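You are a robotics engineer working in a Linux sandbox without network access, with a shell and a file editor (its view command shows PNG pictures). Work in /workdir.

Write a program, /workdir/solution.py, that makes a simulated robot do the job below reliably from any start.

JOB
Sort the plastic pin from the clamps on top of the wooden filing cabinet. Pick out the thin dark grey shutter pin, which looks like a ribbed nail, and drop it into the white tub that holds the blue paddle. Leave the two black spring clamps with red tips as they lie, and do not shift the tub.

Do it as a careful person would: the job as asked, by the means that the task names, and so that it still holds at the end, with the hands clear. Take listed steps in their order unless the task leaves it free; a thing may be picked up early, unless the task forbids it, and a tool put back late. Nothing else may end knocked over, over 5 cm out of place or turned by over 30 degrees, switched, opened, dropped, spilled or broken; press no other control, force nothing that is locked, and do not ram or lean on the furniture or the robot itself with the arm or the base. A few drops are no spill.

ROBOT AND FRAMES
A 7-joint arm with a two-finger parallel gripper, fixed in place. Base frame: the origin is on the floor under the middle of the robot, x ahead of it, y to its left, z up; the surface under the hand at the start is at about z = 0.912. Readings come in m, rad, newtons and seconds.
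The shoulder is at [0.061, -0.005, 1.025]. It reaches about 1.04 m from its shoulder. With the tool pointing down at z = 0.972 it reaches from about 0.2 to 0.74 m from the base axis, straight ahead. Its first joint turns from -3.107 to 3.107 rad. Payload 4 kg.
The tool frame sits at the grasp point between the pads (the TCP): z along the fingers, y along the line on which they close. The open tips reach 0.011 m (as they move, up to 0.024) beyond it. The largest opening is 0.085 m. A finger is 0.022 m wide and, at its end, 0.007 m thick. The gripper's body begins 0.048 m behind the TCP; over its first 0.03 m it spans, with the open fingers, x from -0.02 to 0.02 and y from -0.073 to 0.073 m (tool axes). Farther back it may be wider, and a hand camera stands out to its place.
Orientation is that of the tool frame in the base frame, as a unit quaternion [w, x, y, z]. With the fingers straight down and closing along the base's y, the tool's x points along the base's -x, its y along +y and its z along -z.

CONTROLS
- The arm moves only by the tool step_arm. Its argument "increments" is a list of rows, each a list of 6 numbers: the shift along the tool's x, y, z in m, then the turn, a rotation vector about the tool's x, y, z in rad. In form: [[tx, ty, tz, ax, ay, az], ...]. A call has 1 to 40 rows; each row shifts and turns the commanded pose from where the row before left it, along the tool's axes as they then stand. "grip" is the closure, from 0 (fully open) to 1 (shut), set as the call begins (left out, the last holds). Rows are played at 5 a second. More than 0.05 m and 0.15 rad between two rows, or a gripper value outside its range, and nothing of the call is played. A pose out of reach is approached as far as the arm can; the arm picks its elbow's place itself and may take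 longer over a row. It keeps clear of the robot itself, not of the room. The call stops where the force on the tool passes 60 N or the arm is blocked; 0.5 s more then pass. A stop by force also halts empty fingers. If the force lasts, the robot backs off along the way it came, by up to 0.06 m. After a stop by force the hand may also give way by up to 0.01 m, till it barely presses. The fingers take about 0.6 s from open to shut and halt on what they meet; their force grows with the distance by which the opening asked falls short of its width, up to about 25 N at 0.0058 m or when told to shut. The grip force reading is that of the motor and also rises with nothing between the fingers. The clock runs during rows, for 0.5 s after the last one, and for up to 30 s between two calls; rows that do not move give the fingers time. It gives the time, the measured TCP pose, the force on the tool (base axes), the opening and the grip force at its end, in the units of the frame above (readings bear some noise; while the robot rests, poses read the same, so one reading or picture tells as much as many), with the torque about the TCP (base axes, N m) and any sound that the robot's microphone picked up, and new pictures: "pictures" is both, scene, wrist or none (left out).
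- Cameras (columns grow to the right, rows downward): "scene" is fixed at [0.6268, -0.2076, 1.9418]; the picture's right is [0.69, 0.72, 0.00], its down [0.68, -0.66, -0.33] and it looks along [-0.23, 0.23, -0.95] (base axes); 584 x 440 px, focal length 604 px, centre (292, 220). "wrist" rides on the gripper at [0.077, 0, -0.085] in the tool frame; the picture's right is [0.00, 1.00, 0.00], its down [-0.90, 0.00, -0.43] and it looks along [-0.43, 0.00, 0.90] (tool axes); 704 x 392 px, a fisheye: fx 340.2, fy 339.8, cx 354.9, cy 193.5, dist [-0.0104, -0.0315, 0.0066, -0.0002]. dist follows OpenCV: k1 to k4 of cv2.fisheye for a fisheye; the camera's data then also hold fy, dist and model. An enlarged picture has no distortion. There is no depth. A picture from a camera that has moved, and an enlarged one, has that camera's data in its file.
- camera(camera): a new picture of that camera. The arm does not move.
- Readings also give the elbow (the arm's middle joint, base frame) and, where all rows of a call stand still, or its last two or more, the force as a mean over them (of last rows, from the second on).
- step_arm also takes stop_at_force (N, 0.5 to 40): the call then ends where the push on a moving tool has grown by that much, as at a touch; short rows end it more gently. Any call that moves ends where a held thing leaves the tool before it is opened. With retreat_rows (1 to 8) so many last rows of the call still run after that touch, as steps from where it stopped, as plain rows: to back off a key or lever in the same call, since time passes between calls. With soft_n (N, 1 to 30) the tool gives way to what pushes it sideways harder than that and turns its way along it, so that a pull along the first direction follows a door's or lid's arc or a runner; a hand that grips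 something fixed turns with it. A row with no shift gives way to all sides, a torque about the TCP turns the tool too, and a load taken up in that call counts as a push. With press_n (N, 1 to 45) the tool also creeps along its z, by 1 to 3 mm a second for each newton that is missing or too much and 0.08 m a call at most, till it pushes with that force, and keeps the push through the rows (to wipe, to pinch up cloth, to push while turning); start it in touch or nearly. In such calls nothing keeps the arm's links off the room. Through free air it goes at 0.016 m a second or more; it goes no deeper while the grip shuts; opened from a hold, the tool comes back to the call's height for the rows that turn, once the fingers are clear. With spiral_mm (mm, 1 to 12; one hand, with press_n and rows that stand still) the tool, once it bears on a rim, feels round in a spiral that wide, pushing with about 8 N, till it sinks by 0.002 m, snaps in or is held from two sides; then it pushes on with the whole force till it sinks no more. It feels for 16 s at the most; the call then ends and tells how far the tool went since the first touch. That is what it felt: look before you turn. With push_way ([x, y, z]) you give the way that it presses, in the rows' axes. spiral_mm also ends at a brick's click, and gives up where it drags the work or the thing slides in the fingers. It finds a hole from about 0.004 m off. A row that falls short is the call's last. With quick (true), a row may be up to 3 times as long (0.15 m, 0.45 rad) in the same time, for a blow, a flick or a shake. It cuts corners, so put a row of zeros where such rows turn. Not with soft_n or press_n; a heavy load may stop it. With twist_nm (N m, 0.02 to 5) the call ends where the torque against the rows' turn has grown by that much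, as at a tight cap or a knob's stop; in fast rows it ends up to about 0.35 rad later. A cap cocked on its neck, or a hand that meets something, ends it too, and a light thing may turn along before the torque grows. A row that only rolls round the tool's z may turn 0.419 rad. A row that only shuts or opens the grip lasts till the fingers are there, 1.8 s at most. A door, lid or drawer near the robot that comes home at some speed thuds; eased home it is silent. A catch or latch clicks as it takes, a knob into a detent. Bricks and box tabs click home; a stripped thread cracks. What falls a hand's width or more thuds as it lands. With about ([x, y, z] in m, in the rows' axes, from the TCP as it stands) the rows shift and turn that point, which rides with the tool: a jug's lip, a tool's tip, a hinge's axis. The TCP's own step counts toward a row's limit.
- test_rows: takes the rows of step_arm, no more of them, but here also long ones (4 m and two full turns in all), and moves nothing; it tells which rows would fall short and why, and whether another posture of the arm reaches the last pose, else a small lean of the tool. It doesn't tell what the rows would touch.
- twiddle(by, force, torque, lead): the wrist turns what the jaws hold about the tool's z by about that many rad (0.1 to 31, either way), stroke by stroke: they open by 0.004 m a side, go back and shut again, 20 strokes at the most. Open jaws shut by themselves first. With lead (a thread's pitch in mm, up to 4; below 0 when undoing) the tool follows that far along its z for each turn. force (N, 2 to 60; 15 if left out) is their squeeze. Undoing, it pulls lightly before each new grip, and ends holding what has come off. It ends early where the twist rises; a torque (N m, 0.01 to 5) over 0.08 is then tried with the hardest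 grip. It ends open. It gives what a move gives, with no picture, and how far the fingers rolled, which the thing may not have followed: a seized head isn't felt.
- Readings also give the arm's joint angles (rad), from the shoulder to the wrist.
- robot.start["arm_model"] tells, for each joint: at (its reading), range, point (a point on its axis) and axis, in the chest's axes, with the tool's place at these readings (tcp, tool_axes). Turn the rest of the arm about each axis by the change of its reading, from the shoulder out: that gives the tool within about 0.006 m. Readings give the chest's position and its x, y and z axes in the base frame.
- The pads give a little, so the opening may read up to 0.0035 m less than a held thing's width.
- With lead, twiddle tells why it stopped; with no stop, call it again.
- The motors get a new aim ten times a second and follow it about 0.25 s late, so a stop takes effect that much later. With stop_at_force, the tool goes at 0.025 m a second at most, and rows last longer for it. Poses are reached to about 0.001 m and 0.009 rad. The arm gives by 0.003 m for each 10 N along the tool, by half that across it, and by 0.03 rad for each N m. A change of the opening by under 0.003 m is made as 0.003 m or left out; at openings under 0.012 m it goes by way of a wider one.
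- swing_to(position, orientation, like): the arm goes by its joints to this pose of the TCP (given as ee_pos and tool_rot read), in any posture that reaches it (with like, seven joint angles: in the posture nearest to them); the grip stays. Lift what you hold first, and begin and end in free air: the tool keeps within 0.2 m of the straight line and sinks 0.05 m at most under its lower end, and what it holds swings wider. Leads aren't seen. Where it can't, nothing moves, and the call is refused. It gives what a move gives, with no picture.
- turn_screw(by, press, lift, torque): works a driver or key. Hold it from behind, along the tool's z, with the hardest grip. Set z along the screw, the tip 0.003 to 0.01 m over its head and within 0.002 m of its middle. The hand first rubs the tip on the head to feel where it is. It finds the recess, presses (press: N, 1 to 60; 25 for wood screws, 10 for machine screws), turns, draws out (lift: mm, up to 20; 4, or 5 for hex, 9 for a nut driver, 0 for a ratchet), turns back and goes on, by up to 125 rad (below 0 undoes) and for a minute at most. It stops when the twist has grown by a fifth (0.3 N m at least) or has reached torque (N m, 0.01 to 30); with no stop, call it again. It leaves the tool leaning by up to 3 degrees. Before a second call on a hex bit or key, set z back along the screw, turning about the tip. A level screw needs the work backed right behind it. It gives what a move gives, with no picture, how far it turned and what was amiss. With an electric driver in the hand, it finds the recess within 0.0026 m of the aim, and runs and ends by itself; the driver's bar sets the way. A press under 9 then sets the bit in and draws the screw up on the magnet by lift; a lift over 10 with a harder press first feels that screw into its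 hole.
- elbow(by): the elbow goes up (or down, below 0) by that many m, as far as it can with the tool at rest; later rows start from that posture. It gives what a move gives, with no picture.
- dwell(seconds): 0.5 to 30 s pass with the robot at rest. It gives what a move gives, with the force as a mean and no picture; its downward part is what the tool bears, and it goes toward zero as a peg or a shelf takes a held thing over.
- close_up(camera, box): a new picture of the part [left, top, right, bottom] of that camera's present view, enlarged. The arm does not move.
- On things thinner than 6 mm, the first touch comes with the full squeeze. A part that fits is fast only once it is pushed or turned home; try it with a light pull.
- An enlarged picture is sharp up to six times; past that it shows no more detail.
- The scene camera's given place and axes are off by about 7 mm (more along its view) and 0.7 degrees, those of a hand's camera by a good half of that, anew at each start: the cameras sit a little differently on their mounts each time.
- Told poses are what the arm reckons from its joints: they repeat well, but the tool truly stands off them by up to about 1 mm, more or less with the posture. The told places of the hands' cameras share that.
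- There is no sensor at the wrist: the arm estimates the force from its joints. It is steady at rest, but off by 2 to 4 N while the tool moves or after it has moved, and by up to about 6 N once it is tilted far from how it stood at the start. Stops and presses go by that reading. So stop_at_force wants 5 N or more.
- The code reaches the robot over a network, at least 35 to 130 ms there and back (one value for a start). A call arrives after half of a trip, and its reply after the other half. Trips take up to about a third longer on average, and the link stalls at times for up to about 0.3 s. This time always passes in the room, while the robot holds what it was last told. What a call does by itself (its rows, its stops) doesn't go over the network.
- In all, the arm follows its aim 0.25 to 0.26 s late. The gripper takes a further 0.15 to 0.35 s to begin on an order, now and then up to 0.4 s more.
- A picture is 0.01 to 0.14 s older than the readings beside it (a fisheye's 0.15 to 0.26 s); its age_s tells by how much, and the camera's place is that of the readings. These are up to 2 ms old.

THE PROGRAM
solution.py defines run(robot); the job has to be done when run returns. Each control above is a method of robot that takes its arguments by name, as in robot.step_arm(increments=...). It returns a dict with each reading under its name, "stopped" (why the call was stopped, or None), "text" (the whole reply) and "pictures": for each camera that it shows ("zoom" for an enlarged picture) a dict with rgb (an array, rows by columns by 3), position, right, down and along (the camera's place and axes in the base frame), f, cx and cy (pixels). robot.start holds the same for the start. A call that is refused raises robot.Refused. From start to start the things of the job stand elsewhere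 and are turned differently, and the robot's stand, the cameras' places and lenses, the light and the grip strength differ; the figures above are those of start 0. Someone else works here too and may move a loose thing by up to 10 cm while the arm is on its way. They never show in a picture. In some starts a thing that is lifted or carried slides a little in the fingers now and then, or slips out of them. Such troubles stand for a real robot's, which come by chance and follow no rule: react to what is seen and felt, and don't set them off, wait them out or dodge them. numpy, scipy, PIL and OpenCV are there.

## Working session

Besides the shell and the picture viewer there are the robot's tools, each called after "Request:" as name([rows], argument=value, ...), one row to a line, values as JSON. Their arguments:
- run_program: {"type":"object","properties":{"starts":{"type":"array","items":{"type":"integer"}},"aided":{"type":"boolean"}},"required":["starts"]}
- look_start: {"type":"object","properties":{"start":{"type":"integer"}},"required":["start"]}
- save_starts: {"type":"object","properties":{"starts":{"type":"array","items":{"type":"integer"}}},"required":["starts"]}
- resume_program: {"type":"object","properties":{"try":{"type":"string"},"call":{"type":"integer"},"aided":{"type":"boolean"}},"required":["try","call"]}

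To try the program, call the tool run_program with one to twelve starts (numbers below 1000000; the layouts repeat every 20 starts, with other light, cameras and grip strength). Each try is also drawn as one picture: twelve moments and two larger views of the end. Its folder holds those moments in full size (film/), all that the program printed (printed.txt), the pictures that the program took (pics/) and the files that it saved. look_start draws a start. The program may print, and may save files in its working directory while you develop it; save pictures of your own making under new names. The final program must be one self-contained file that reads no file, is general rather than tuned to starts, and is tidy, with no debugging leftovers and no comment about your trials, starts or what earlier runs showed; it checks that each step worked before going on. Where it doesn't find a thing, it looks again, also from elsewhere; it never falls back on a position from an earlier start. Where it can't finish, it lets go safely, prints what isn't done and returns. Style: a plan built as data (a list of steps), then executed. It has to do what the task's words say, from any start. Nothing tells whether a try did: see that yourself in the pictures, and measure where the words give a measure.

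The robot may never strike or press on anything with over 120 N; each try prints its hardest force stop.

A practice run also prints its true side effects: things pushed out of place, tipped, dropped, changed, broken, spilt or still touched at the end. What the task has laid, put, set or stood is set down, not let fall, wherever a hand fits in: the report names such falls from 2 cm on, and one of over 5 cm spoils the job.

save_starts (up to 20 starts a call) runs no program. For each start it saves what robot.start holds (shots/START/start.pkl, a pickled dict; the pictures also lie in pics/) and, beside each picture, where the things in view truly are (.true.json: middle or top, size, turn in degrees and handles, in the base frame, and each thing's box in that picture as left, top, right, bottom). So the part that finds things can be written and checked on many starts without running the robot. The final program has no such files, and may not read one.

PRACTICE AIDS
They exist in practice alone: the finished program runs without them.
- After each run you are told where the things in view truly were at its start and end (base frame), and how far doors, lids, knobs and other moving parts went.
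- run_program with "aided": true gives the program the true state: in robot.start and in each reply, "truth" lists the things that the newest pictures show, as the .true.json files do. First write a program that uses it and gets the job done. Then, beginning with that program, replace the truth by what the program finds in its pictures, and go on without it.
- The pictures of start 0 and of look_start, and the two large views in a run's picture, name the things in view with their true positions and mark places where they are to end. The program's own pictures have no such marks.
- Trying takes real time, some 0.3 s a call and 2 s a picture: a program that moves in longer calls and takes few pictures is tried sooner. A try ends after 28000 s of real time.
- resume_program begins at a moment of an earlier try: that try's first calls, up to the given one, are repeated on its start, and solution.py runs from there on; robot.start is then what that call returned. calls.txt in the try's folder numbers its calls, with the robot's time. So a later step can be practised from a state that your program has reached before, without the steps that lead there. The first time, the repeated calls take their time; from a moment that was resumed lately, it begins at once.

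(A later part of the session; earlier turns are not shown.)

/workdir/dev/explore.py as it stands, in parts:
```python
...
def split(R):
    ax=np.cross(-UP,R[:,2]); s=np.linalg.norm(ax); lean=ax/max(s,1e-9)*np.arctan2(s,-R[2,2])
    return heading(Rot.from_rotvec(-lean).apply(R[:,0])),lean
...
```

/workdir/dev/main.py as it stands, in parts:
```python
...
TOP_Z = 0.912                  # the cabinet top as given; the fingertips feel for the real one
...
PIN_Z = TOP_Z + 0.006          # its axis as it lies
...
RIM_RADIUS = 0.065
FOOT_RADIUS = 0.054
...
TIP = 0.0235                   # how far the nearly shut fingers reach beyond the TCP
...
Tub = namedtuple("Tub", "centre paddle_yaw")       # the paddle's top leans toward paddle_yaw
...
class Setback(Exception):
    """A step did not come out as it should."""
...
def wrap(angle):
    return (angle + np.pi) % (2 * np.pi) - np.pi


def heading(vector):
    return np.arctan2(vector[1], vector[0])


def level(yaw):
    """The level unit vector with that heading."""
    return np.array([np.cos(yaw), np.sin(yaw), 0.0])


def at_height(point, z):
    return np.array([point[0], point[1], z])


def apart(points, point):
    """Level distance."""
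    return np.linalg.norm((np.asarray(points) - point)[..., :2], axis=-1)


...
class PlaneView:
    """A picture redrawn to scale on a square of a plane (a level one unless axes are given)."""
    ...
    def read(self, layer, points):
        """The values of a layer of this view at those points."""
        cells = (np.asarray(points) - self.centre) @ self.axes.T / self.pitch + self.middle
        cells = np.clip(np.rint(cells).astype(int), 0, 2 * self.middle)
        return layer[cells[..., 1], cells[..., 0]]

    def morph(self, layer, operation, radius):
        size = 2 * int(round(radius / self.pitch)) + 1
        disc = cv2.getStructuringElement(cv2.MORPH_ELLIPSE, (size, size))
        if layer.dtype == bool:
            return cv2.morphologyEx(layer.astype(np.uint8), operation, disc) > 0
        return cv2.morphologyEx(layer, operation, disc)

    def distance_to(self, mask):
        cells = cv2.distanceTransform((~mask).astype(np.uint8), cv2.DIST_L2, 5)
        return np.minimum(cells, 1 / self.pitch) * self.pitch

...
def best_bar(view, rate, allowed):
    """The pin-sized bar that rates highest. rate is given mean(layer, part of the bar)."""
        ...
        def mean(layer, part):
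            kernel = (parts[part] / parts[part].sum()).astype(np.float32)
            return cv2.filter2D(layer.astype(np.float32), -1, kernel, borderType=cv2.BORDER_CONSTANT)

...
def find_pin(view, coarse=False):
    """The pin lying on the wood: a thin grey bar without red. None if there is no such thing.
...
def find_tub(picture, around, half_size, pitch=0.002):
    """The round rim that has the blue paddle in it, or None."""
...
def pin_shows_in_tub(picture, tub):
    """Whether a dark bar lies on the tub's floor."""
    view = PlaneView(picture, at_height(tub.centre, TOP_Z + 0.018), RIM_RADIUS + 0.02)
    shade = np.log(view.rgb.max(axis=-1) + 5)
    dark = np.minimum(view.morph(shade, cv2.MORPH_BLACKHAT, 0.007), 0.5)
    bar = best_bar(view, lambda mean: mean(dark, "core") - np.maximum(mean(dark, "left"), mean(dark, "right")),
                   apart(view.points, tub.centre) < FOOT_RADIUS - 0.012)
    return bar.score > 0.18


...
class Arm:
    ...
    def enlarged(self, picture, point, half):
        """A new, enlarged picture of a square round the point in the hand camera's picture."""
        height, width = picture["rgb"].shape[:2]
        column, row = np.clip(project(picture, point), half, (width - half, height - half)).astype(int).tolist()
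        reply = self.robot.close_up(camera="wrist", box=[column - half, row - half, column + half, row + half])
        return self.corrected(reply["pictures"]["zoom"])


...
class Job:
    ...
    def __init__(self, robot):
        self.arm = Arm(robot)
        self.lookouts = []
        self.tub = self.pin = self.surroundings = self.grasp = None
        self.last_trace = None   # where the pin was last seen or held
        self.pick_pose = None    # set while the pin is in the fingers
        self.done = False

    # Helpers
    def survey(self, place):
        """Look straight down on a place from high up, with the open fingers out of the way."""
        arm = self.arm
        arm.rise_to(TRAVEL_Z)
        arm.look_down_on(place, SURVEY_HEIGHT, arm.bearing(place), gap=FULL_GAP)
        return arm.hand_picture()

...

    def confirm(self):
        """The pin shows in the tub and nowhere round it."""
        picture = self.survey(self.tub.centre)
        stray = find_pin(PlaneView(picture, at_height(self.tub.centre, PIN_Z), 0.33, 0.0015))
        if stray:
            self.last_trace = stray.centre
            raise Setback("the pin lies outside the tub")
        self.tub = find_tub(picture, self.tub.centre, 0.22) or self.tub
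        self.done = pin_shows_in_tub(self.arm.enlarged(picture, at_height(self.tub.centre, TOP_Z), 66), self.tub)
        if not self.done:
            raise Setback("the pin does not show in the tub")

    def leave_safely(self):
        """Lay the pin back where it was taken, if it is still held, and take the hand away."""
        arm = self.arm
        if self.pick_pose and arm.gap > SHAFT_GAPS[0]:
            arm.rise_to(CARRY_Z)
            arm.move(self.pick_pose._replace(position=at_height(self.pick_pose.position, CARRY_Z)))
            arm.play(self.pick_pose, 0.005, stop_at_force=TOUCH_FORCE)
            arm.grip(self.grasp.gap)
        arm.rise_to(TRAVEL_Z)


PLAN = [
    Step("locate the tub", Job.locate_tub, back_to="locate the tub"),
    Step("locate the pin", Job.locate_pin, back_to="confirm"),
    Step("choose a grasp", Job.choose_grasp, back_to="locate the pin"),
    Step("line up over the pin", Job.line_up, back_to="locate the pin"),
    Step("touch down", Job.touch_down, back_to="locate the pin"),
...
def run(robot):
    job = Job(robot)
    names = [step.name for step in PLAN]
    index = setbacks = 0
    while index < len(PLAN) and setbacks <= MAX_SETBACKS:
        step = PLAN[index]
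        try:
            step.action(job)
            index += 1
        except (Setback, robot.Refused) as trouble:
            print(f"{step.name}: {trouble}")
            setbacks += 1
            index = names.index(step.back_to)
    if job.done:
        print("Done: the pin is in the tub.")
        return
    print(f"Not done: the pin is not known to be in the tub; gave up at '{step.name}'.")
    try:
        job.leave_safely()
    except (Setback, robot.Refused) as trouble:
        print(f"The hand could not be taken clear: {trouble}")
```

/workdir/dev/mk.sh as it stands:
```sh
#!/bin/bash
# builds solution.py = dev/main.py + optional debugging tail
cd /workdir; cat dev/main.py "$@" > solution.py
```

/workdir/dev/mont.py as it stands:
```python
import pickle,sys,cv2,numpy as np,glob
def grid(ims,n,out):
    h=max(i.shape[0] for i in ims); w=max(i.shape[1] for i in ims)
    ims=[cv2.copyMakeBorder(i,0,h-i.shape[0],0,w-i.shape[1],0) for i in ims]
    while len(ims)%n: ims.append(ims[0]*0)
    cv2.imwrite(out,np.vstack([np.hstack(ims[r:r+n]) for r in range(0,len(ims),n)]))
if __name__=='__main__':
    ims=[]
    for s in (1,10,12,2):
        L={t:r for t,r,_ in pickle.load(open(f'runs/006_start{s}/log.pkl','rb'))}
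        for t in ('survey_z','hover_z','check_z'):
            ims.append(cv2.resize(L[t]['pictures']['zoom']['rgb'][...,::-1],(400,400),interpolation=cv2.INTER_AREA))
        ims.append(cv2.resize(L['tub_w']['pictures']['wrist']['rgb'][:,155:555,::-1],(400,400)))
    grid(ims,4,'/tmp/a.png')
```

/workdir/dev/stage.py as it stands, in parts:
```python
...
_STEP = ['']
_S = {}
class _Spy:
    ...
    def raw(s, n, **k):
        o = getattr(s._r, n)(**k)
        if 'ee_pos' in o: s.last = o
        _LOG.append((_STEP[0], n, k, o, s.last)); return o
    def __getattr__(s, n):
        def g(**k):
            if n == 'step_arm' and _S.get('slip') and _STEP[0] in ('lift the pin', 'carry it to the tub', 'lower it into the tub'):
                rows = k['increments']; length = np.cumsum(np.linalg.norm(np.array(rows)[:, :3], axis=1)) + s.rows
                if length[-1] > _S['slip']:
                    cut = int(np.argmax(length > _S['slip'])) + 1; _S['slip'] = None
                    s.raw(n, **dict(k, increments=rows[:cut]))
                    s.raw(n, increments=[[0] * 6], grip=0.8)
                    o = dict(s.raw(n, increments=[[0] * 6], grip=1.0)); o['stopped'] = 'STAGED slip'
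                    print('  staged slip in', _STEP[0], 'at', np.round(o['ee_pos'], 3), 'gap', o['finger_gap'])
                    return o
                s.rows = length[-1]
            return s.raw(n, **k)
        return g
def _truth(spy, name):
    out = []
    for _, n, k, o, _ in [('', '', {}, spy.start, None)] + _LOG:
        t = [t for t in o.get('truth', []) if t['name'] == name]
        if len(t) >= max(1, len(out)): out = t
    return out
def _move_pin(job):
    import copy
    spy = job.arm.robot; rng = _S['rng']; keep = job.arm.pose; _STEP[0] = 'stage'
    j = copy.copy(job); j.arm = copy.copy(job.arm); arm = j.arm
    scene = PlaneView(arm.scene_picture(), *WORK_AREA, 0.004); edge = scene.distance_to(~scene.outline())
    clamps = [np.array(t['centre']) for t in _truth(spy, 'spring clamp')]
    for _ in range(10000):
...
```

View /workdir/dev/o.png

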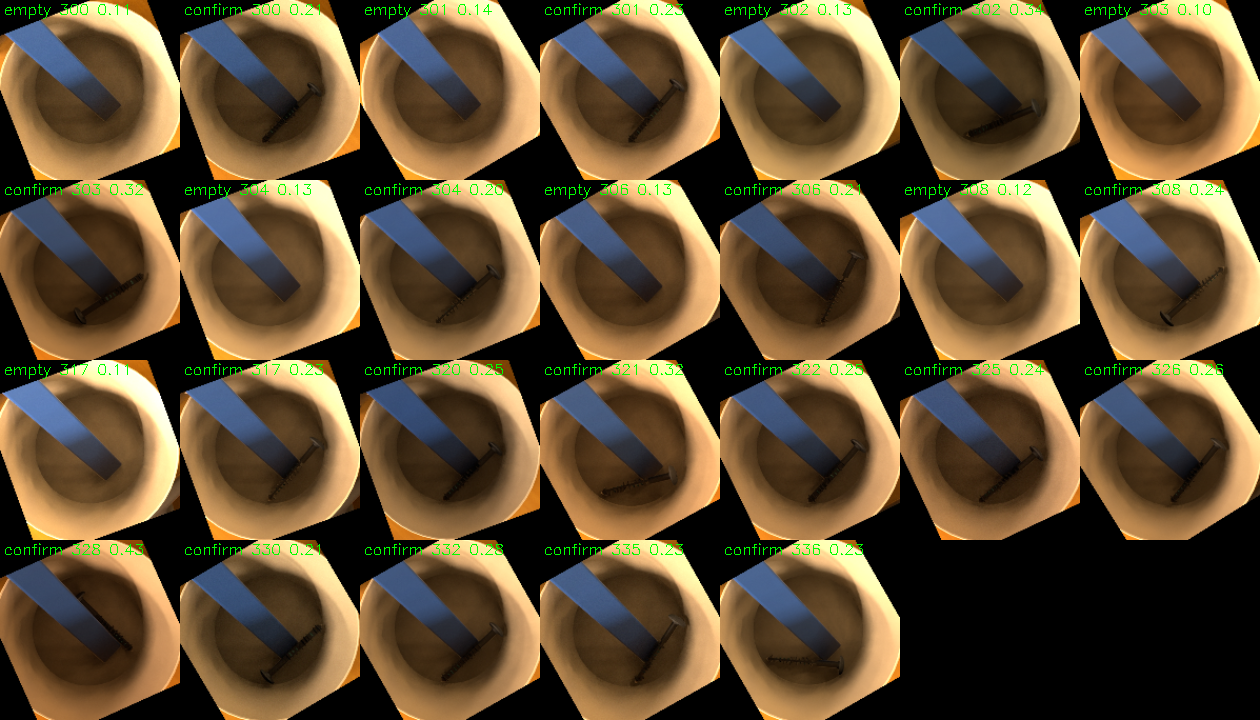

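```bash
cd /workdir; cat > dev/t13.py <<'E'
import sys,pickle,glob,numpy as np,cv2,itertools
sys.path.insert(0,'dev')
from main import *
from multiprocessing import Pool
cv2.setNumThreads(1)
D=pickle.load(open('dev/tubs.pkl','rb'))
V=[(tag,Tub(*tub),PlaneView(z, at_height(tub[0], TOP_Z + 0.018), RIM_RADIUS + 0.02)) for tag,name,z,tub in D]
def ev(a):
    ch,rad,cap,mask,flank=a; r={'empty':[],'confirm':[]}
    for tag,tub,view in V:
        c={'max':view.rgb.max(-1),'red':view.rgb[...,0],'green':view.rgb[...,1],'mean':view.rgb.mean(-1)}[ch]
        dark=np.minimum(view.morph(np.log(c+5), cv2.MORPH_BLACKHAT, rad), cap)
        if mask: dark=dark*(view.distance_to(view.rgb[...,2]>0.85*view.rgb[...,0])>mask)
        f=(lambda mean: mean(dark, "core") - np.maximum(mean(dark, "left"), mean(dark, "right"))) if flank==0 else (lambda mean: mean(dark, "core") - flank*(mean(dark, "left")+mean(dark, "right")))
        r[tag].append(best_bar(view,f,apart(view.points, tub.centre) < FOOT_RADIUS - 0.012).score)
    return a,max(r['empty']),min(r['confirm'])
R=Pool(4).map(ev,list(itertools.product(('max','green','mean'),(0.005,0.007),(0.3,0.5),(0,0.002),(0,0.25))))
for a,e,c in sorted(R,key=lambda r:-r[2]/r[1])[:10]: print(a,round(e,3),round(c,3),round(c/e,2))
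E
time python dev/t13.py
```

```text
('max', 0.005, 0.5, 0.002, 0) 0.062 0.239 3.86
('max', 0.005, 0.5, 0.002, 0.25) 0.077 0.282 3.65
('mean', 0.005, 0.5, 0.002, 0) 0.067 0.218 3.26
('green', 0.005, 0.5, 0.002, 0) 0.066 0.213 3.25
('green', 0.005, 0.5, 0.002, 0.25) 0.091 0.276 3.04
('mean', 0.005, 0.5, 0.002, 0.25) 0.094 0.275 2.93
('max', 0.007, 0.5, 0.002, 0.25) 0.107 0.31 2.89
('max', 0.007, 0.5, 0.002, 0) 0.085 0.234 2.75
('max', 0.005, 0.3, 0.002, 0.25) 0.075 0.19 2.53
('max', 0.005, 0.3, 0.002, 0) 0.057 0.144 2.52
real	3m50.718s
user	7m37.782s
sys	0m0.221s
```

```bash
cd /workdir; python - <<'E'
s=open('dev/main.py').read()
def rep(a,b):
    global s
    assert s.count(a)==1,(s.count(a),a)
    s=s.replace(a,b)
rep('''    """Whether a dark bar lies on the tub's floor."""
''','''    """Whether a dark bar lies on the tub's floor, beside the paddle or across it."""
''')
rep('''    dark = np.minimum(view.morph(shade, cv2.MORPH_BLACKHAT, 0.007), 0.5)
    bar = best_bar(view, lambda mean: mean(dark, "core") - np.maximum(mean(dark, "left"), mean(dark, "right")),
                   apart(view.points, tub.centre) < FOOT_RADIUS - 0.012)
    return bar.score > 0.18
''','''    off_paddle = view.distance_to(view.rgb[..., 2] > 0.85 * view.rgb[..., 0]) > 0.002
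    dark = np.minimum(view.morph(shade, cv2.MORPH_BLACKHAT, 0.005), 0.5) * off_paddle

    def rate(mean):
        return mean(dark, "core") - np.maximum(mean(dark, "left"), mean(dark, "right"))

    return best_bar(view, rate, apart(view.points, tub.centre) < FOOT_RADIUS - 0.012).score > 0.14
''')
a=s.index('    def confirm(self):'); b=s.index('    def leave_safely')
s=s[:a]+'''    def confirm(self):
        """The pin shows in the tub and nowhere round it. If the paddle hides it, look from the sides."""
        for aside in (0.0, 0.05, -0.05):
            floor = at_height(self.tub.centre, PIN_Z)
            picture = self.survey(floor + aside * level(self.tub.paddle_yaw + np.pi / 2))
            stray = find_pin(PlaneView(picture, floor, 0.33, 0.0015))
            if stray:
                self.last_trace = stray.centre
                raise Setback("the pin lies outside the tub")
            self.tub = find_tub(picture, floor, 0.22) or self.tub
            if pin_shows_in_tub(self.arm.enlarged(picture, at_height(self.tub.centre, PIN_Z), 66), self.tub):
                return
        raise Setback("the pin does not show in the tub")

'''+s[b:]
rep("        self.done = False\n","")
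rep("    if job.done:\n","    if index == len(PLAN):\n")
open('dev/main.py','w').write(s)

s=open('dev/stage.py').read()
rep('''                s.rows = length[-1]
''','''                s.rows = length[-1]
            if n == 'step_arm' and _S.get('near') and _STEP[0] == 'carry it to the tub':
                tub = np.array(_truth(s, 'old compound tub')[0]['centre']); w, x, y, z = s.last['tool_rot']
                p, A = np.array(s.last['ee_pos']), Rotation.from_quat([x, y, z, w]).as_matrix(); rows = k['increments']
                for i, r in enumerate(rows):
                    p = p + A @ r[:3]; A = A @ Rotation.from_rotvec(r[3:]).as_matrix()
                    if apart(p + TIP * A[:, 2], tub) < _S['near'][0]:
                        _S['near'].pop(0)
                        s.raw(n, **dict(k, increments=rows[:i + 1])); s.raw(n, increments=[[0] * 6], grip=0.8)
                        o = dict(s.raw(n, increments=[[0] * 6], grip=1.0)); o['stopped'] = 'STAGED slip'
                        s.raw('dwell', seconds=1.0); s.raw('camera', camera='scene'); t = _truth(s, 'mangled pin')[0]
                        print('  slip at r %.3f; lies at r %.3f z %.3f, off radial %d' % (apart(p + TIP * A[:, 2], tub), apart(t['centre'], tub), t['centre'][2],
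                              abs(np.degrees(wrap(2 * (np.radians(t['yaw'] - 90) - heading(t['centre'] - tub))) / 2))))
                        return o
''')
open('dev/stage.py','w').write(s)
E
cat > dev/sc_near.py <<'E'
MAX_SETBACKS = 16
def _scenario(rng):
    _S['near'] = [rng.uniform(0.12, 0.2), rng.uniform(0.075, 0.12), rng.uniform(0.075, 0.10)]
E
dev/mk.sh dev/stage.py dev/sc_near.py
```

```text
(no output)
```

Request:
run_program(starts=[340,341,342,346,347,350,355,357], aided=true)

```text
start 340: the program ran to its end; ended at 86 s after 68 calls; force stops 0; side effects: none; picture: runs/012_start340/film.png
truly, at the start (base frame, m): mangled pin middle [0.633, 0.026, 0.918], turned 135.0 degrees; old compound tub middle [0.417, -0.134, 0.975], turned -155.0 degrees; spring clamp middle [0.636, 0.221, 0.925], turned 81.0 degrees; spring clamp middle [0.504, 0.083, 0.924], turned 54.0 degrees; plastic paint paddle middle [0.396, -0.156, 1.002], turned 134.0 degrees; cordless drill middle [0.322, -0.222, 1.023], turned 140.0 degrees
truly, at the end (base frame, m): mangled pin middle [0.503, -0.086, 0.918], turned -138.0 degrees; old compound tub middle [0.417, -0.134, 0.975], turned -155.0 degrees; spring clamp middle [0.636, 0.221, 0.925], turned 81.0 degrees; spring clamp middle [0.504, 0.083, 0.924], turned 54.0 degrees; plastic paint paddle middle [0.396, -0.156, 1.002], turned 134.0 degrees; cordless drill middle [0.322, -0.222, 1.023], turned 140.0 degrees; tape measure middle [0.637, -0.283, 0.945], turned 135.0 degrees; cordless drill middle [0.275, -0.339, 1.023], turned 127.0 degrees
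  grasp [0.    0.    0.    0.032] pin [0.632 0.028] 44 t 8.5
  slip at r 0.126; lies at r 0.141 z 0.918, off radial 81
carry it to the tub: the arm was STAGED slip
check the hold: the pin has left the fingers
  grasp [0.    0.    0.    0.032] pin [ 0.543 -0.063] 295 t 37.6
  slip at r 0.102; lies at r 0.098 z 0.918, off radial 77
carry it to the tub: the arm was STAGED slip
check the hold: the pin has left the fingers
  grasp [ 0.008  0.6   -0.5    0.032] pin [ 0.506 -0.086] 309 t 64.6
line up over the pin: the arm fell short of its goal
locate the pin: the arm fell short of its goal
confirm: the arm fell short of its goal
locate the pin: the arm fell short of its goal
confirm: the arm fell short of its goal
locate the pin: the arm fell short of its goal
confirm: the arm fell short of its goal
locate the pin: the arm fell short of its goal
confirm: the arm fell short of its goal
  grasp [ 0.004  0.6   -0.5    0.032] pin [ 0.506 -0.086] 308 t 78.1
line up over the pin: the arm fell short of its goal
locate the pin: the arm fell short of its goal
confirm: the arm fell short of its goal
locate the pin: the arm fell short of its goal
Not done: the pin is not known to be in the tub; gave up at 'locate the pin'.
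The hand could not be taken clear: the arm fell short of its goal

start 341: the program ran to its end; ended at 112 s after 73 calls; force stops 0; side effects: none; picture: runs/012_start341/film.png
truly, at the start (base frame, m): mangled pin middle [0.633, -0.045, 0.918], turned 135.0 degrees; old compound tub middle [0.417, -0.205, 0.975], turned -155.0 degrees; spring clamp middle [0.514, -0.064, 0.925], turned 151.0 degrees; spring clamp middle [0.721, -0.129, 0.924], turned 123.0 degrees; plastic paint paddle middle [0.396, -0.227, 1.002], turned 134.0 degrees
truly, at the end (base frame, m): mangled pin middle [0.406, -0.178, 0.922], turned -76.0 degrees; old compound tub middle [0.417, -0.205, 0.975], turned -155.0 degrees; spring clamp middle [0.514, -0.064, 0.925], turned 151.0 degrees; spring clamp middle [0.721, -0.129, 0.924], turned 123.0 degrees; plastic paint paddle middle [0.395, -0.227, 1.002], turned 134.0 degrees; cordless drill middle [0.322, -0.293, 1.023], turned 140.0 degrees; cordless drill middle [0.275, -0.41, 1.023], turned 127.0 degrees; tape measure middle [0.637, -0.353, 0.945], turned 135.0 degrees
truly, parts that move: upper side filing cabinet drawer slides from 0 (shut) to 313 (open) mm: 0 at the start, 0 to 0 on the way, 0 at the end
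  grasp [0.008 0.    0.    0.032] pin [ 0.637 -0.042] 45 t 8.8
  slip at r 0.170; lies at r 0.091 z 0.918, off radial 39
carry it to the tub: the arm was STAGED slip
check the hold: the pin has left the fingers
  grasp [-0.02   3.142 -0.5    0.032] pin [ 0.502 -0.165] 262 t 38.6
  slip at r 0.088; lies at r 0.029 z 0.922, off radial 81
carry it to the tub: the arm was STAGED slip
check the hold: the pin has left the fingers
locate the pin: the pin is nowhere in sight on the top
Done: the pin is in the tub.

start 342: the program ran to its end; ended at 240 s after 160 calls; force stops 0; side effects: none; picture: runs/012_start342/film.png
truly, at the start (base frame, m): mangled pin middle [0.704, -0.045, 0.918], turned 135.0 degrees; old compound tub middle [0.488, -0.205, 0.975], turned -155.0 degrees; spring clamp middle [0.74, 0.16, 0.925], turned -32.0 degrees; spring clamp middle [0.575, -0.101, 0.924], turned -32.0 degrees; plastic paint paddle middle [0.466, -0.227, 1.002], turned 134.0 degrees
truly, at the end (base frame, m): mangled pin middle [0.584, -0.164, 0.937], turned -68.0 degrees; old compound tub middle [0.488, -0.205, 0.975], turned -155.0 degrees; spring clamp middle [0.74, 0.16, 0.925], turned -32.0 degrees; spring clamp middle [0.575, -0.101, 0.925], turned -31.0 degrees
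  grasp [0.    0.    0.    0.032] pin [ 0.702 -0.04 ] 45 t 8.7
  slip at r 0.115; lies at r 0.104 z 0.937, off radial 1
carry it to the tub: the arm was STAGED slip
check the hold: the pin has left the fingers
locate the pin: the pin is nowhere in sight on the top
confirm: the pin does not show in the tub
locate the pin: the pin is nowhere in sight on the top
confirm: the pin does not show in the tub
locate the pin: the pin is nowhere in sight on the top
confirm: the pin does not show in the tub
locate the pin: the pin is nowhere in sight on the top
confirm: the pin does not show in the tub
locate the pin: the pin is nowhere in sight on the top
confirm: the pin does not show in the tub
locate the pin: the pin is nowhere in sight on the top
confirm: the pin does not show in the tub
locate the pin: the pin is nowhere in sight on the top
confirm: the pin does not show in the tub
locate the pin: the pin is nowhere in sight on the top
Not done: the pin is not known to be in the tub; gave up at 'locate the pin'.

start 346: the program ran to its end; ended at 133 s after 106 calls; force stops 0; side effects: none; picture: runs/012_start346/film.png
truly, at the start (base frame, m): mangled pin middle [0.668, -0.08, 0.918], turned 135.0 degrees; old compound tub middle [0.453, -0.24, 0.975], turned -155.0 degrees; spring clamp middle [0.827, -0.17, 0.925], turned 170.0 degrees; spring clamp middle [0.556, -0.148, 0.924], turned -60.0 degrees; plastic paint paddle middle [0.431, -0.262, 1.002], turned 134.0 degrees; cordless drill middle [0.357, -0.328, 1.023], turned 140.0 degrees; cordless drill middle [0.31, -0.445, 1.023], turned 127.0 degrees
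truly, at the end (base frame, m): mangled pin middle [0.502, -0.187, 0.918], turned -124.0 degrees; old compound tub middle [0.453, -0.24, 0.975], turned -155.0 degrees; spring clamp middle [0.827, -0.17, 0.925], turned 170.0 degrees; spring clamp middle [0.556, -0.148, 0.924], turned -60.0 degrees; plastic paint paddle middle [0.431, -0.262, 1.002], turned 134.0 degrees; cordless drill middle [0.357, -0.328, 1.023], turned 140.0 degrees; cordless drill middle [0.31, -0.445, 1.023], turned 127.0 degrees; tape measure middle [0.672, -0.389, 0.945], turned 135.0 degrees
  grasp [0.    0.    0.    0.032] pin [ 0.666 -0.086] 45 t 8.4
  slip at r 0.178; lies at r 0.216 z 0.918, off radial 16
carry it to the tub: the arm was STAGED slip
check the hold: the pin has left the fingers
  grasp [0.    0.    0.    0.032] pin [ 0.637 -0.128] -1 t 37.6
  slip at r 0.066; lies at r 0.172 z 0.918, off radial 68
carry it to the tub: the arm was STAGED slip
check the hold: the pin has left the fingers
  grasp [0.008 3.142 0.    0.02 ] pin [ 0.603 -0.159] 101 t 65.8
  slip at r 0.060; lies at r 0.072 z 0.918, off radial 81
carry it to the tub: the arm was STAGED slip
check the hold: the pin has left the fingers
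choose a grasp: there is no room for the fingers beside the pin
choose a grasp: there is no room for the fingers beside the pin
choose a grasp: there is no room for the fingers beside the pin
choose a grasp: there is no room for the fingers beside the pin
choose a grasp: there is no room for the fingers beside the pin
choose a grasp: there is no room for the fingers beside the pin
choose a grasp: there is no room for the fingers beside the pin
choose a grasp: there is no room for the fingers beside the pin
choose a grasp: there is no room for the fingers beside the pin
choose a grasp: there is no room for the fingers beside the pin
choose a grasp: there is no room for the fingers beside the pin
Not done: the pin is not known to be in the tub; gave up at 'choose a grasp'.

start 347: the program ran to its end; ended at 130 s after 97 calls; force stops 0; side effects: none; picture: runs/012_start347/film.png
truly, at the start (base frame, m): mangled pin middle [0.597, -0.009, 0.918], turned 135.0 degrees; old compound tub middle [0.382, -0.17, 0.975], turned -155.0 degrees; spring clamp middle [0.861, 0.158, 0.925], turned 140.0 degrees; spring clamp middle [0.691, -0.145, 0.924], turned -81.0 degrees; plastic paint paddle middle [0.36, -0.191, 1.002], turned 134.0 degrees; cordless drill middle [0.286, -0.257, 1.023], turned 140.0 degrees; cordless drill middle [0.24, -0.375, 1.023], turned 127.0 degrees; tape measure middle [0.601, -0.318, 0.945], turned 135.0 degrees
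truly, at the end (base frame, m): mangled pin middle [0.406, -0.15, 0.93], turned 45.0 degrees; old compound tub middle [0.382, -0.17, 0.975], turned -155.0 degrees; spring clamp middle [0.861, 0.158, 0.925], turned 140.0 degrees; spring clamp middle [0.691, -0.145, 0.924], turned -81.0 degrees; plastic paint paddle middle [0.36, -0.191, 1.001], turned 134.0 degrees; cordless drill middle [0.286, -0.257, 1.023], turned 140.0 degrees; cordless drill middle [0.24, -0.375, 1.023], turned 127.0 degrees; tape measure middle [0.601, -0.318, 0.945], turned 135.0 degrees
truly, parts that move: upper side filing cabinet drawer slides from 0 (shut) to 313 (open) mm: 0 at the start, 0 to 0 on the way, 0 at the end
  grasp [0.    0.    0.    0.032] pin [ 0.599 -0.003] 44 t 8.5
  slip at r 0.181; lies at r 0.184 z 0.918, off radial 14
carry it to the tub: the arm was STAGED slip
check the hold: the pin has left the fingers
  grasp [0.    0.    0.    0.032] pin [ 0.528 -0.05 ] 26 t 34.0
  slip at r 0.076; lies at r 0.181 z 0.918, off radial 51
carry it to the tub: the arm was STAGED slip
check the hold: the pin has left the fingers
  grasp [0.    3.142 0.    0.032] pin [ 0.504 -0.033] 161 t 63.3
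  slip at r 0.074; lies at r 0.136 z 0.918, off radial 2
carry it to the tub: the arm was STAGED slip
check the hold: the pin has left the fingers
  grasp [0.    3.142 0.    0.032] pin [ 0.382 -0.033] 283 t 91.0
Done: the pin is in the tub.

start 350: the program ran to its end; ended at 125 s after 95 calls; force stops 0; side effects: none; picture: runs/012_start350/film.png
truly, at the start (base frame, m): mangled pin middle [0.668, -0.08, 0.918], turned 135.0 degrees; old compound tub middle [0.453, -0.24, 0.975], turned -155.0 degrees; spring clamp middle [0.615, 0.0, 0.925], turned 8.0 degrees; spring clamp middle [0.589, -0.305, 0.924], turned -129.0 degrees
truly, at the end (base frame, m): mangled pin middle [0.467, -0.212, 0.932], turned 27.0 degrees; old compound tub middle [0.453, -0.24, 0.975], turned -155.0 degrees; spring clamp middle [0.615, 0.0, 0.925], turned 8.0 degrees; spring clamp middle [0.589, -0.305, 0.924], turned -129.0 degrees; plastic paint paddle middle [0.431, -0.262, 1.002], turned 134.0 degrees; cordless drill middle [0.357, -0.328, 1.023], turned 140.0 degrees; cordless drill middle [0.31, -0.445, 1.023], turned 127.0 degrees; tape measure middle [0.672, -0.389, 0.945], turned 135.0 degrees
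  grasp [0.    0.    0.    0.026] pin [ 0.669 -0.079] 44 t 8.7
  slip at r 0.162; lies at r 0.179 z 0.918, off radial 29
carry it to the tub: the arm was STAGED slip
check the hold: the pin has left the fingers
  grasp [0.    0.    0.    0.032] pin [ 0.607 -0.144] 6 t 34.6
  slip at r 0.110; lies at r 0.121 z 0.918, off radial 48
carry it to the tub: the arm was STAGED slip
check the hold: the pin has left the fingers
  grasp [ 0.     0.    -0.25   0.032] pin [ 0.554 -0.169] 2 t 60.9
  slip at r 0.098; lies at r 0.137 z 0.918, off radial 55
carry it to the tub: the arm was STAGED slip
check the hold: the pin has left the fingers
  grasp [0.    3.142 0.25  0.032] pin [ 0.581 -0.179] 83 t 90.6
Done: the pin is in the tub.

start 355: the program ran to its end; ended at 131 s after 97 calls; force stops 0; side effects: none; picture: runs/012_start355/film.png
truly, at the start (base frame, m): mangled pin middle [0.633, -0.045, 0.918], turned 135.0 degrees; old compound tub middle [0.417, -0.205, 0.975], turned -155.0 degrees; spring clamp middle [0.789, 0.108, 0.925], turned 5.0 degrees; spring clamp middle [0.565, 0.006, 0.924], turned -118.0 degrees; plastic paint paddle middle [0.396, -0.227, 1.002], turned 134.0 degrees; cordless drill middle [0.322, -0.293, 1.023], turned 140.0 degrees
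truly, at the end (base frame, m): mangled pin middle [0.438, -0.181, 0.93], turned 49.0 degrees; old compound tub middle [0.417, -0.205, 0.975], turned -155.0 degrees; spring clamp middle [0.789, 0.108, 0.925], turned 5.0 degrees; spring clamp middle [0.596, 0.046, 0.924], turned -102.0 degrees; plastic paint paddle middle [0.396, -0.227, 1.002], turned 134.0 degrees; cordless drill middle [0.322, -0.293, 1.023], turned 140.0 degrees; cordless drill middle [0.275, -0.41, 1.023], turned 127.0 degrees; tape measure middle [0.637, -0.353, 0.945], turned 135.0 degrees
truly, parts that move: upper side filing cabinet drawer slides from 0 (shut) to 313 (open) mm: 0 at the start, 0 to 0 on the way, 0 at the end
  grasp [0.    0.    0.    0.032] pin [ 0.631 -0.042] 45 t 9.0
  slip at r 0.179; lies at r 0.203 z 0.918, off radial 24
carry it to the tub: the arm was STAGED slip
check the hold: the pin has left the fingers
  grasp [0.016 0.    0.    0.016] pin [ 0.561 -0.055] 28 t 36.6
  slip at r 0.072; lies at r 0.193 z 0.918, off radial 36
carry it to the tub: the arm was STAGED slip
check the hold: the pin has left the fingers
  grasp [0.016 3.742 0.5   0.032] pin [ 0.493 -0.025] 105 t 67.2
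  slip at r 0.075; lies at r 0.127 z 0.918, off radial 75
carry it to the tub: the arm was STAGED slip
check the hold: the pin has left the fingers
  grasp [-0.028  0.     0.25   0.032] pin [ 0.431 -0.08 ] 343 t 96.7
Done: the pin is in the tub.

start 357: the program ran to its end; ended at 136 s after 99 calls; force stops 0; side effects: none; picture: runs/012_start357/film.png
truly, at the start (base frame, m): mangled pin middle [0.633, 0.026, 0.918], turned 135.0 degrees; old compound tub middle [0.417, -0.134, 0.975], turned -155.0 degrees; spring clamp middle [0.764, 0.283, 0.925], turned 15.0 degrees; spring clamp middle [0.507, -0.045, 0.924], turned -45.0 degrees; cordless drill middle [0.275, -0.339, 1.023], turned 127.0 degrees; cordless drill middle [0.322, -0.222, 1.023], turned 140.0 degrees; plastic paint paddle middle [0.396, -0.156, 1.002], turned 134.0 degrees
truly, at the end (base frame, m): mangled pin middle [0.479, -0.042, 0.93], turned 100.0 degrees; old compound tub middle [0.417, -0.134, 0.975], turned -155.0 degrees; spring clamp middle [0.764, 0.283, 0.925], turned 15.0 degrees; spring clamp middle [0.507, -0.045, 0.924], turned -45.0 degrees; plastic paint paddle middle [0.396, -0.156, 1.002], turned 134.0 degrees; cordless drill middle [0.322, -0.222, 1.023], turned 140.0 degrees; cordless drill middle [0.275, -0.339, 1.023], turned 127.0 degrees; tape measure middle [0.637, -0.283, 0.945], turned 135.0 degrees
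  grasp [0.    0.    0.    0.032] pin [0.63  0.025] 44 t 8.7
  slip at r 0.123; lies at r 0.266 z 0.918, off radial 66
carry it to the tub: the arm was STAGED slip
check the hold: the pin has left the fingers
  grasp [0.    0.    0.    0.032] pin [0.599 0.061] 295 t 37.6
  slip at r 0.092; lies at r 0.111 z 0.930, off radial 46
carry it to the tub: the arm was STAGED slip
check the hold: the pin has left the fingers
choose a grasp: there is no room for the fingers beside the pin
choose a grasp: there is no room for the fingers beside the pin
choose a grasp: there is no room for the fingers beside the pin
choose a grasp: there is no room for the fingers beside the pin
choose a grasp: there is no room for the fingers beside the pin
choose a grasp: there is no room for the fingers beside the pin
choose a grasp: there is no room for the fingers beside the pin
choose a grasp: there is no room for the fingers beside the pin
choose a grasp: there is no room for the fingers beside the pin
choose a grasp: there is no room for the fingers beside the pin
choose a grasp: there is no room for the fingers beside the pin
locate the pin: the pin is nowhere in sight on the top
confirm: the pin lies outside the tub
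Not done: the pin is not known to be in the tub; gave up at 'confirm'.
```

```bash
cd /workdir; cat > dev/t14.py <<'E'
import sys,pickle,glob,numpy as np,cv2
sys.path.insert(0,'dev')
from main import *
from mont import grid
L=pickle.load(open('runs/012_start340/log.pkl','rb'))
seen=0
for i,(s,n,k,o,l) in enumerate(L):
    if n=='step_arm' and o['time_s']>60 and seen<5:
        seen+=1; print(i,s,len(k['increments']),o['time_s'],o['ee_pos'],o['joint angles'],o['elbow'],o['text'].split('\n')[-1][:400])
L=pickle.load(open('runs/012_start355/log.pkl','rb')); prev=None
for i,(s,n,k,o,l) in enumerate(L):
    t=[t['centre'] for t in o.get('truth',[]) if t['name']=='spring clamp' and t['centre'][0]<0.7]
    if t and t!=prev: print(i,s,n,l['time_s'],l['ee_pos'],t); prev=t
ims=[]
for st,idx in ((342,0),(346,-1),(357,-1),(340,-1)):
    L=pickle.load(open(f'runs/012_start{st}/log.pkl','rb'))
    c=np.array([t['centre'] for s,n,k,o,l in L for t in o.get('truth',[]) if t['name']=='mangled pin'][-1])
    ps=[list(o['pictures'].values())[0] for s,n,k,o,l in L[20:] if s=='locate the pin' and n in('camera','close_up') and 'scene' not in o['pictures']]
    p=min(ps[-12:] if st!=340 else ps[-2:],key=lambda p:apart(p['position'],c)+0.01*('dist' in p))
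    v=PlaneView(p,at_height(c,PIN_Z),0.11,0.0006)
    ims.append(np.clip(v.rgb[...,::-1]*1.3,0,255).astype(np.uint8))
grid(ims,4,'dev/o.png')
E
python dev/t14.py
```

```text
46 check the hold 1 61.6 [0.5043, -0.086, 1.1053] [-0.087, 0.283, 0.232, 1.344, -0.154, 1.463, -0.394] [0.178, -0.0159, 1.4291] chest axes: [[1.0, 0.0, 0.0], [0.0, 1.0, 0.0], [0.0, 0.0, 1.0]]
47 locate the pin 3 62.8 [0.5049, -0.0867, 1.1918] [-0.103, 0.302, 0.239, 1.038, -0.162, 1.745, -0.421] [0.1849, -0.018, 1.426] chest axes: [[1.0, 0.0, -0.0001], [0.0, 1.0, 0.0], [0.0001, 0.0, 1.0]]
48 locate the pin 6 64.6 [0.4711, -0.0799, 1.2222] [-0.038, -0.061, 0.147, 1.45, 0.007, 1.307, 0.01] [0.035, -0.0039, 1.4449] chest axes: [[1.0, 0.0, 0.0], [0.0, 1.0, 0.0], [0.0, 0.0, 1.0]]
51 line up over the pin 8 69.0 [0.5063, -0.0908, 1.1629] [-0.208, 0.548, 0.033, 0.763, -0.045, 2.053, -0.042] [0.273, -0.051, 1.384] chest axes: [[1.0, 0.0, 0.0], [0.0, 1.0, 0.0], [0.0, 0.0, 1.0]]
52 locate the pin 1 69.9 [0.5062, -0.0909, 1.1644] [-0.244, 0.552, -0.052, 0.754, -0.007, 2.058, -0.07] [0.2721, -0.0579, 1.3829] chest axes: [[1.0, 0.0, 0.0], [0.0, 1.0, 0.0], [0.0, 0.0, 1.0]]
0 start start 0.0 [0.3761, -0.0256, 1.2274] [[0.565, 0.006, 0.924]]
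59 pinch the pin step_arm 80.3 [0.4779, 0.0015, 0.9399] [[0.596, 0.046, 0.924]]
```

View /workdir/dev/o.png

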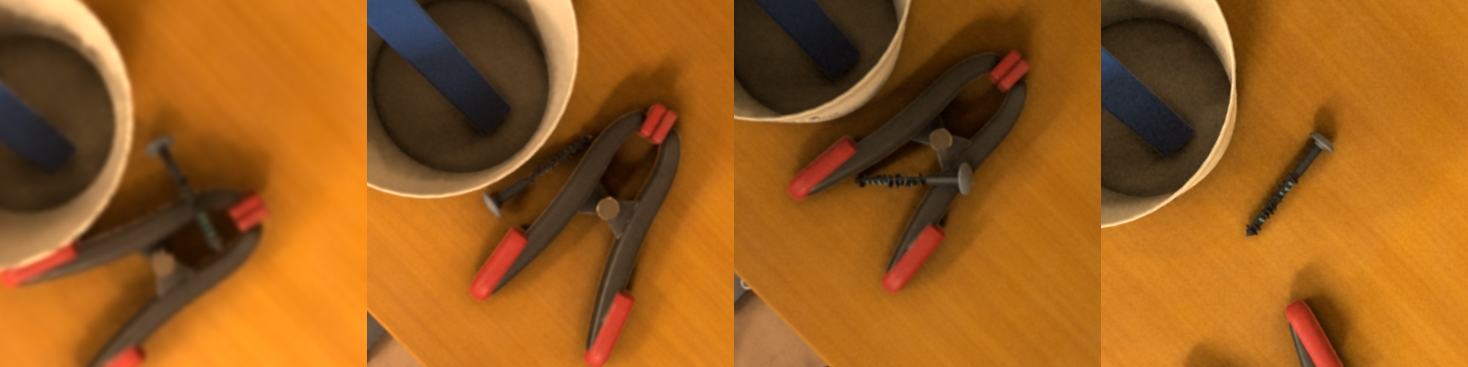

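```bash
cd /workdir; cat > dev/t15.py <<'E'
import sys,pickle,glob,numpy as np,cv2
sys.path.insert(0,'dev')
from main import *
from mont import grid
L=pickle.load(open('runs/012_start355/log.pkl','rb')); ims=[]
for i,(s,n,k,o,l) in enumerate(L):
    if 48<=i<=66:
        print(i,s,n,l['time_s'],l['ee_pos'],l['finger_gap'],l['wrist_force'],[(t['name'][:7],t['centre'],t['yaw']) for t in o.get('truth',[]) if t['name'] in('spring clamp','mangled pin') and t['centre'][0]<0.7], o.get('sound',''))
        if n in('camera','close_up') and s!='carry it to the tub': ims.append(cv2.resize(list(o['pictures'].values())[0]['rgb'][...,::-1],(392,392) if n=='close_up' else (704,392)))
cv2.imwrite('dev/o.png',np.hstack([ims[-3],ims[-1]]))
L=pickle.load(open('runs/012_start340/log.pkl','rb'))
print(L[51][3]['text']); print(L[52][3]['text']); print(np.round(L[52][2]['increments'],3))
print(L[0][3]['arm_model'])
E
python dev/t15.py
```

```text
48 locate the pin step_arm 67.2 [0.4614, -0.0178, 1.2225] 0.0849 [-1.7, 3.8, -1.0] [('mangled', [0.488, -0.025, 0.918], 15.0), ('spring ', [0.565, 0.006, 0.924], -118.0)] 
49 locate the pin camera 67.2 [0.4614, -0.0178, 1.2225] 0.0849 [-1.7, 3.8, -1.0] [('mangled', [0.488, -0.025, 0.918], 15.0), ('spring ', [0.565, 0.006, 0.924], -118.0)] 
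50 locate the pin close_up 67.2 [0.4614, -0.0178, 1.2225] 0.0849 [-1.7, 3.8, -1.0] [('mangled', [0.488, -0.025, 0.918], 15.0), ('spring ', [0.565, 0.006, 0.924], -118.0)] 
51 line up over the pin step_arm 71.0 [0.4809, -0.003, 1.1383] 0.0321 [0.0, 3.8, 0.6] [('mangled', [0.488, -0.025, 0.918], 15.0), ('spring ', [0.565, 0.006, 0.924], -118.0)] 
52 line up over the pin step_arm 72.4 [0.4814, -0.0025, 1.0222] 0.0321 [-0.6, 3.9, 1.6] [('mangled', [0.488, -0.025, 0.918], 15.0), ('spring ', [0.565, 0.006, 0.924], -118.0)] 
53 line up over the pin camera 72.4 [0.4814, -0.0025, 1.0222] 0.0321 [-0.6, 3.9, 1.6] [('mangled', [0.488, -0.025, 0.918], 15.0), ('spring ', [0.565, 0.006, 0.924], -118.0)] 
54 line up over the pin step_arm 74.2 [0.4766, -0.001, 0.9732] 0.0321 [-1.4, 2.6, -0.3] [('mangled', [0.488, -0.025, 0.918], 15.0), ('spring ', [0.565, 0.006, 0.924], -118.0)] 
55 line up over the pin camera 74.2 [0.4766, -0.001, 0.9732] 0.0321 [-1.4, 2.6, -0.3] [('mangled', [0.488, -0.025, 0.918], 15.0), ('spring ', [0.565, 0.006, 0.924], -118.0)] 
56 line up over the pin step_arm 75.4 [0.4772, 0.0009, 0.9692] 0.0321 [-1.4, 3.4, 1.5] [('mangled', [0.488, -0.025, 0.918], 15.0), ('spring ', [0.565, 0.006, 0.924], -118.0)] 
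57 touch down step_arm 78.0 [0.4769, 0.0016, 0.9376] 0.0321 [-0.8, 3.4, 1.3] [('mangled', [0.488, -0.025, 0.918], 19.0), ('spring ', [0.565, 0.006, 0.924], -118.0)] 
58 touch down step_arm 78.9 [0.478, 0.0013, 0.9386] 0.0321 [0.1, 3.9, 0.8] [('mangled', [0.488, -0.025, 0.918], 19.0), ('spring ', [0.565, 0.006, 0.924], -118.0)] 
59 pinch the pin step_arm 80.3 [0.4779, 0.0015, 0.9399] 0.0063 [-0.4, 4.8, 4.0] [('mangled', [0.498, -0.016, 0.919], 52.0), ('spring ', [0.596, 0.046, 0.924], -102.0)] 
60 lift the pin step_arm 82.1 [0.4776, 0.001, 0.9787] 0.0063 [-0.5, 4.3, -0.2] [('mangled', [0.497, -0.017, 0.958], 52.0), ('spring ', [0.596, 0.046, 0.924], -102.0)] 
61 check the hold step_arm 82.9 [0.4776, 0.001, 0.9784] 0.0063 [-0.5, 4.2, -0.2] [('mangled', [0.497, -0.017, 0.957], 53.0), ('spring ', [0.596, 0.046, 0.924], -102.0)] 
62 carry it to the tub step_arm 84.8 [0.4776, 0.0006, 1.0968] 0.0063 [-1.4, 4.1, -0.9] [('mangled', [0.497, -0.017, 1.076], 53.0), ('spring ', [0.596, 0.046, 0.924], -102.0)] 
63 carry it to the tub step_arm 86.8 [0.426, -0.1254, 1.1188] 0.0063 [-1.0, 4.2, -1.3] [('mangled', [0.444, -0.143, 1.097], 54.0), ('spring ', [0.596, 0.046, 0.924], -102.0)] 
64 carry it to the tub step_arm 88.0 [0.4261, -0.1254, 1.1189] 0.0168 [-0.9, 4.4, -1.3] [('mangled', [0.425, -0.078, 0.918], 72.0), ('spring ', [0.596, 0.046, 0.924], -102.0)] 
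65 carry it to the tub step_arm 89.2 [0.4261, -0.1254, 1.1189] 0.0 [-0.9, 4.3, -1.3] [('mangled', [0.425, -0.078, 0.918], 72.0), ('spring ', [0.596, 0.046, 0.924], -102.0)] 
66 carry it to the tub dwell 90.8 [0.4261, -0.1254, 1.1189] 0.0 [-0.9, 4.4, -1.3] [('mangled', [0.425, -0.078, 0.918], 72.0), ('spring ', [0.596, 0.046, 0.924], -102.0)] 
time_s: 69.0
ee_pos: [0.5063, -0.0908, 1.1629]
tool_rot: [-0.023, 0.985, -0.131, -0.109]
wrist_force: [0.5, 0.1, 1.1]
ft_torque: [0.06, 0.02, 0.1]
finger_gap: 0.0319
finger_force: 0.0
joint angles: [-0.208, 0.548, 0.033, 0.763, -0.045, 2.053, -0.042]
elbow: [0.273, -0.051, 1.384]
out of reach, approached as far as the arm can: row 6 (row 6: joint 6 at its end (1 is at the shoulder); short by 0.005 m and 0.052 rad)
joints allow a turn about the tool's z of: [2.967, -3.142]
chest position: [-0.0, -0.0, 1.0248]
chest axes: [[1.0, 0.0, 0.0], [0.0, 1.0, 0.0], [0.0, 0.0, 1.0]]
time_s: 69.9
ee_pos: [0.5062, -0.0909, 1.1644]
tool_rot: [-0.024, 0.985, -0.13, -0.109]
wrist_force: [1.4, 0.8, 0.1]
ft_torque: [-0.17, 0.32, 0.12]
finger_gap: 0.0319
finger_force: 0.0
joint angles: [-0.244, 0.552, -0.052, 0.754, -0.007, 2.058, -0.07]
elbow: [0.2721, -0.0579, 1.3829]
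out of reach, approached as far as the arm can: row 1 (row 1: joint 6 at its end (1 is at the shoulder); short by 0.027 m and 0.0 rad)
joints allow a turn about the tool's z of: [2.967, -3.142]
chest position: [-0.0, -0.0, 1.0248]
chest axes: [[1.0, 0.0, 0.0], [0.0, 1.0, 0.0], [0.0, 0.0, 1.0]]
[[-0.006 -0.    -0.028 -0.     0.    -0.   ]]
{'at': [0.14277, 0.08552, -0.30124, 1.08734, 0.0274, 1.97292, 2.7098], 'range': [[-3.05433, 3.05433], [-2.19911, 2.19911], [-3.05433, 3.05433], [0.03491, 2.53073], [-3.05433, 3.05433], [-2.04204, 2.04204], [-3.05433, 3.05433]], 'point': [[0.06, 0.0, -0.1284], [0.0608, -0.0053, 0.0], [0.0794, -0.0091, 0.2096], [0.0945, -0.0008, 0.4194], [0.266, 0.0853, 0.501], [0.3544, 0.1263, 0.5424], [0.3543, 0.1265, 0.375]], 'axis': [[0.0, 0.0, 1.0], [-0.1423, 0.9898, 0.0], [-0.0845, -0.0121, -0.9964], [-0.4284, 0.9032, 0.0253], [-0.8358, -0.3855, -0.3909], [-0.4189, 0.908, 0.0001], [0.0004, 0.0001, 1.0]], 'slides': [False, False, False, False, False, False, False], 'tcp': [0.3542, 0.1265, 0.2329], 'tool_axes': [[-1.0, -0.0004, 0.0004], [-0.0004, 1.0, -0.0001], [-0.0004, -0.0001, -1.0]]}
```

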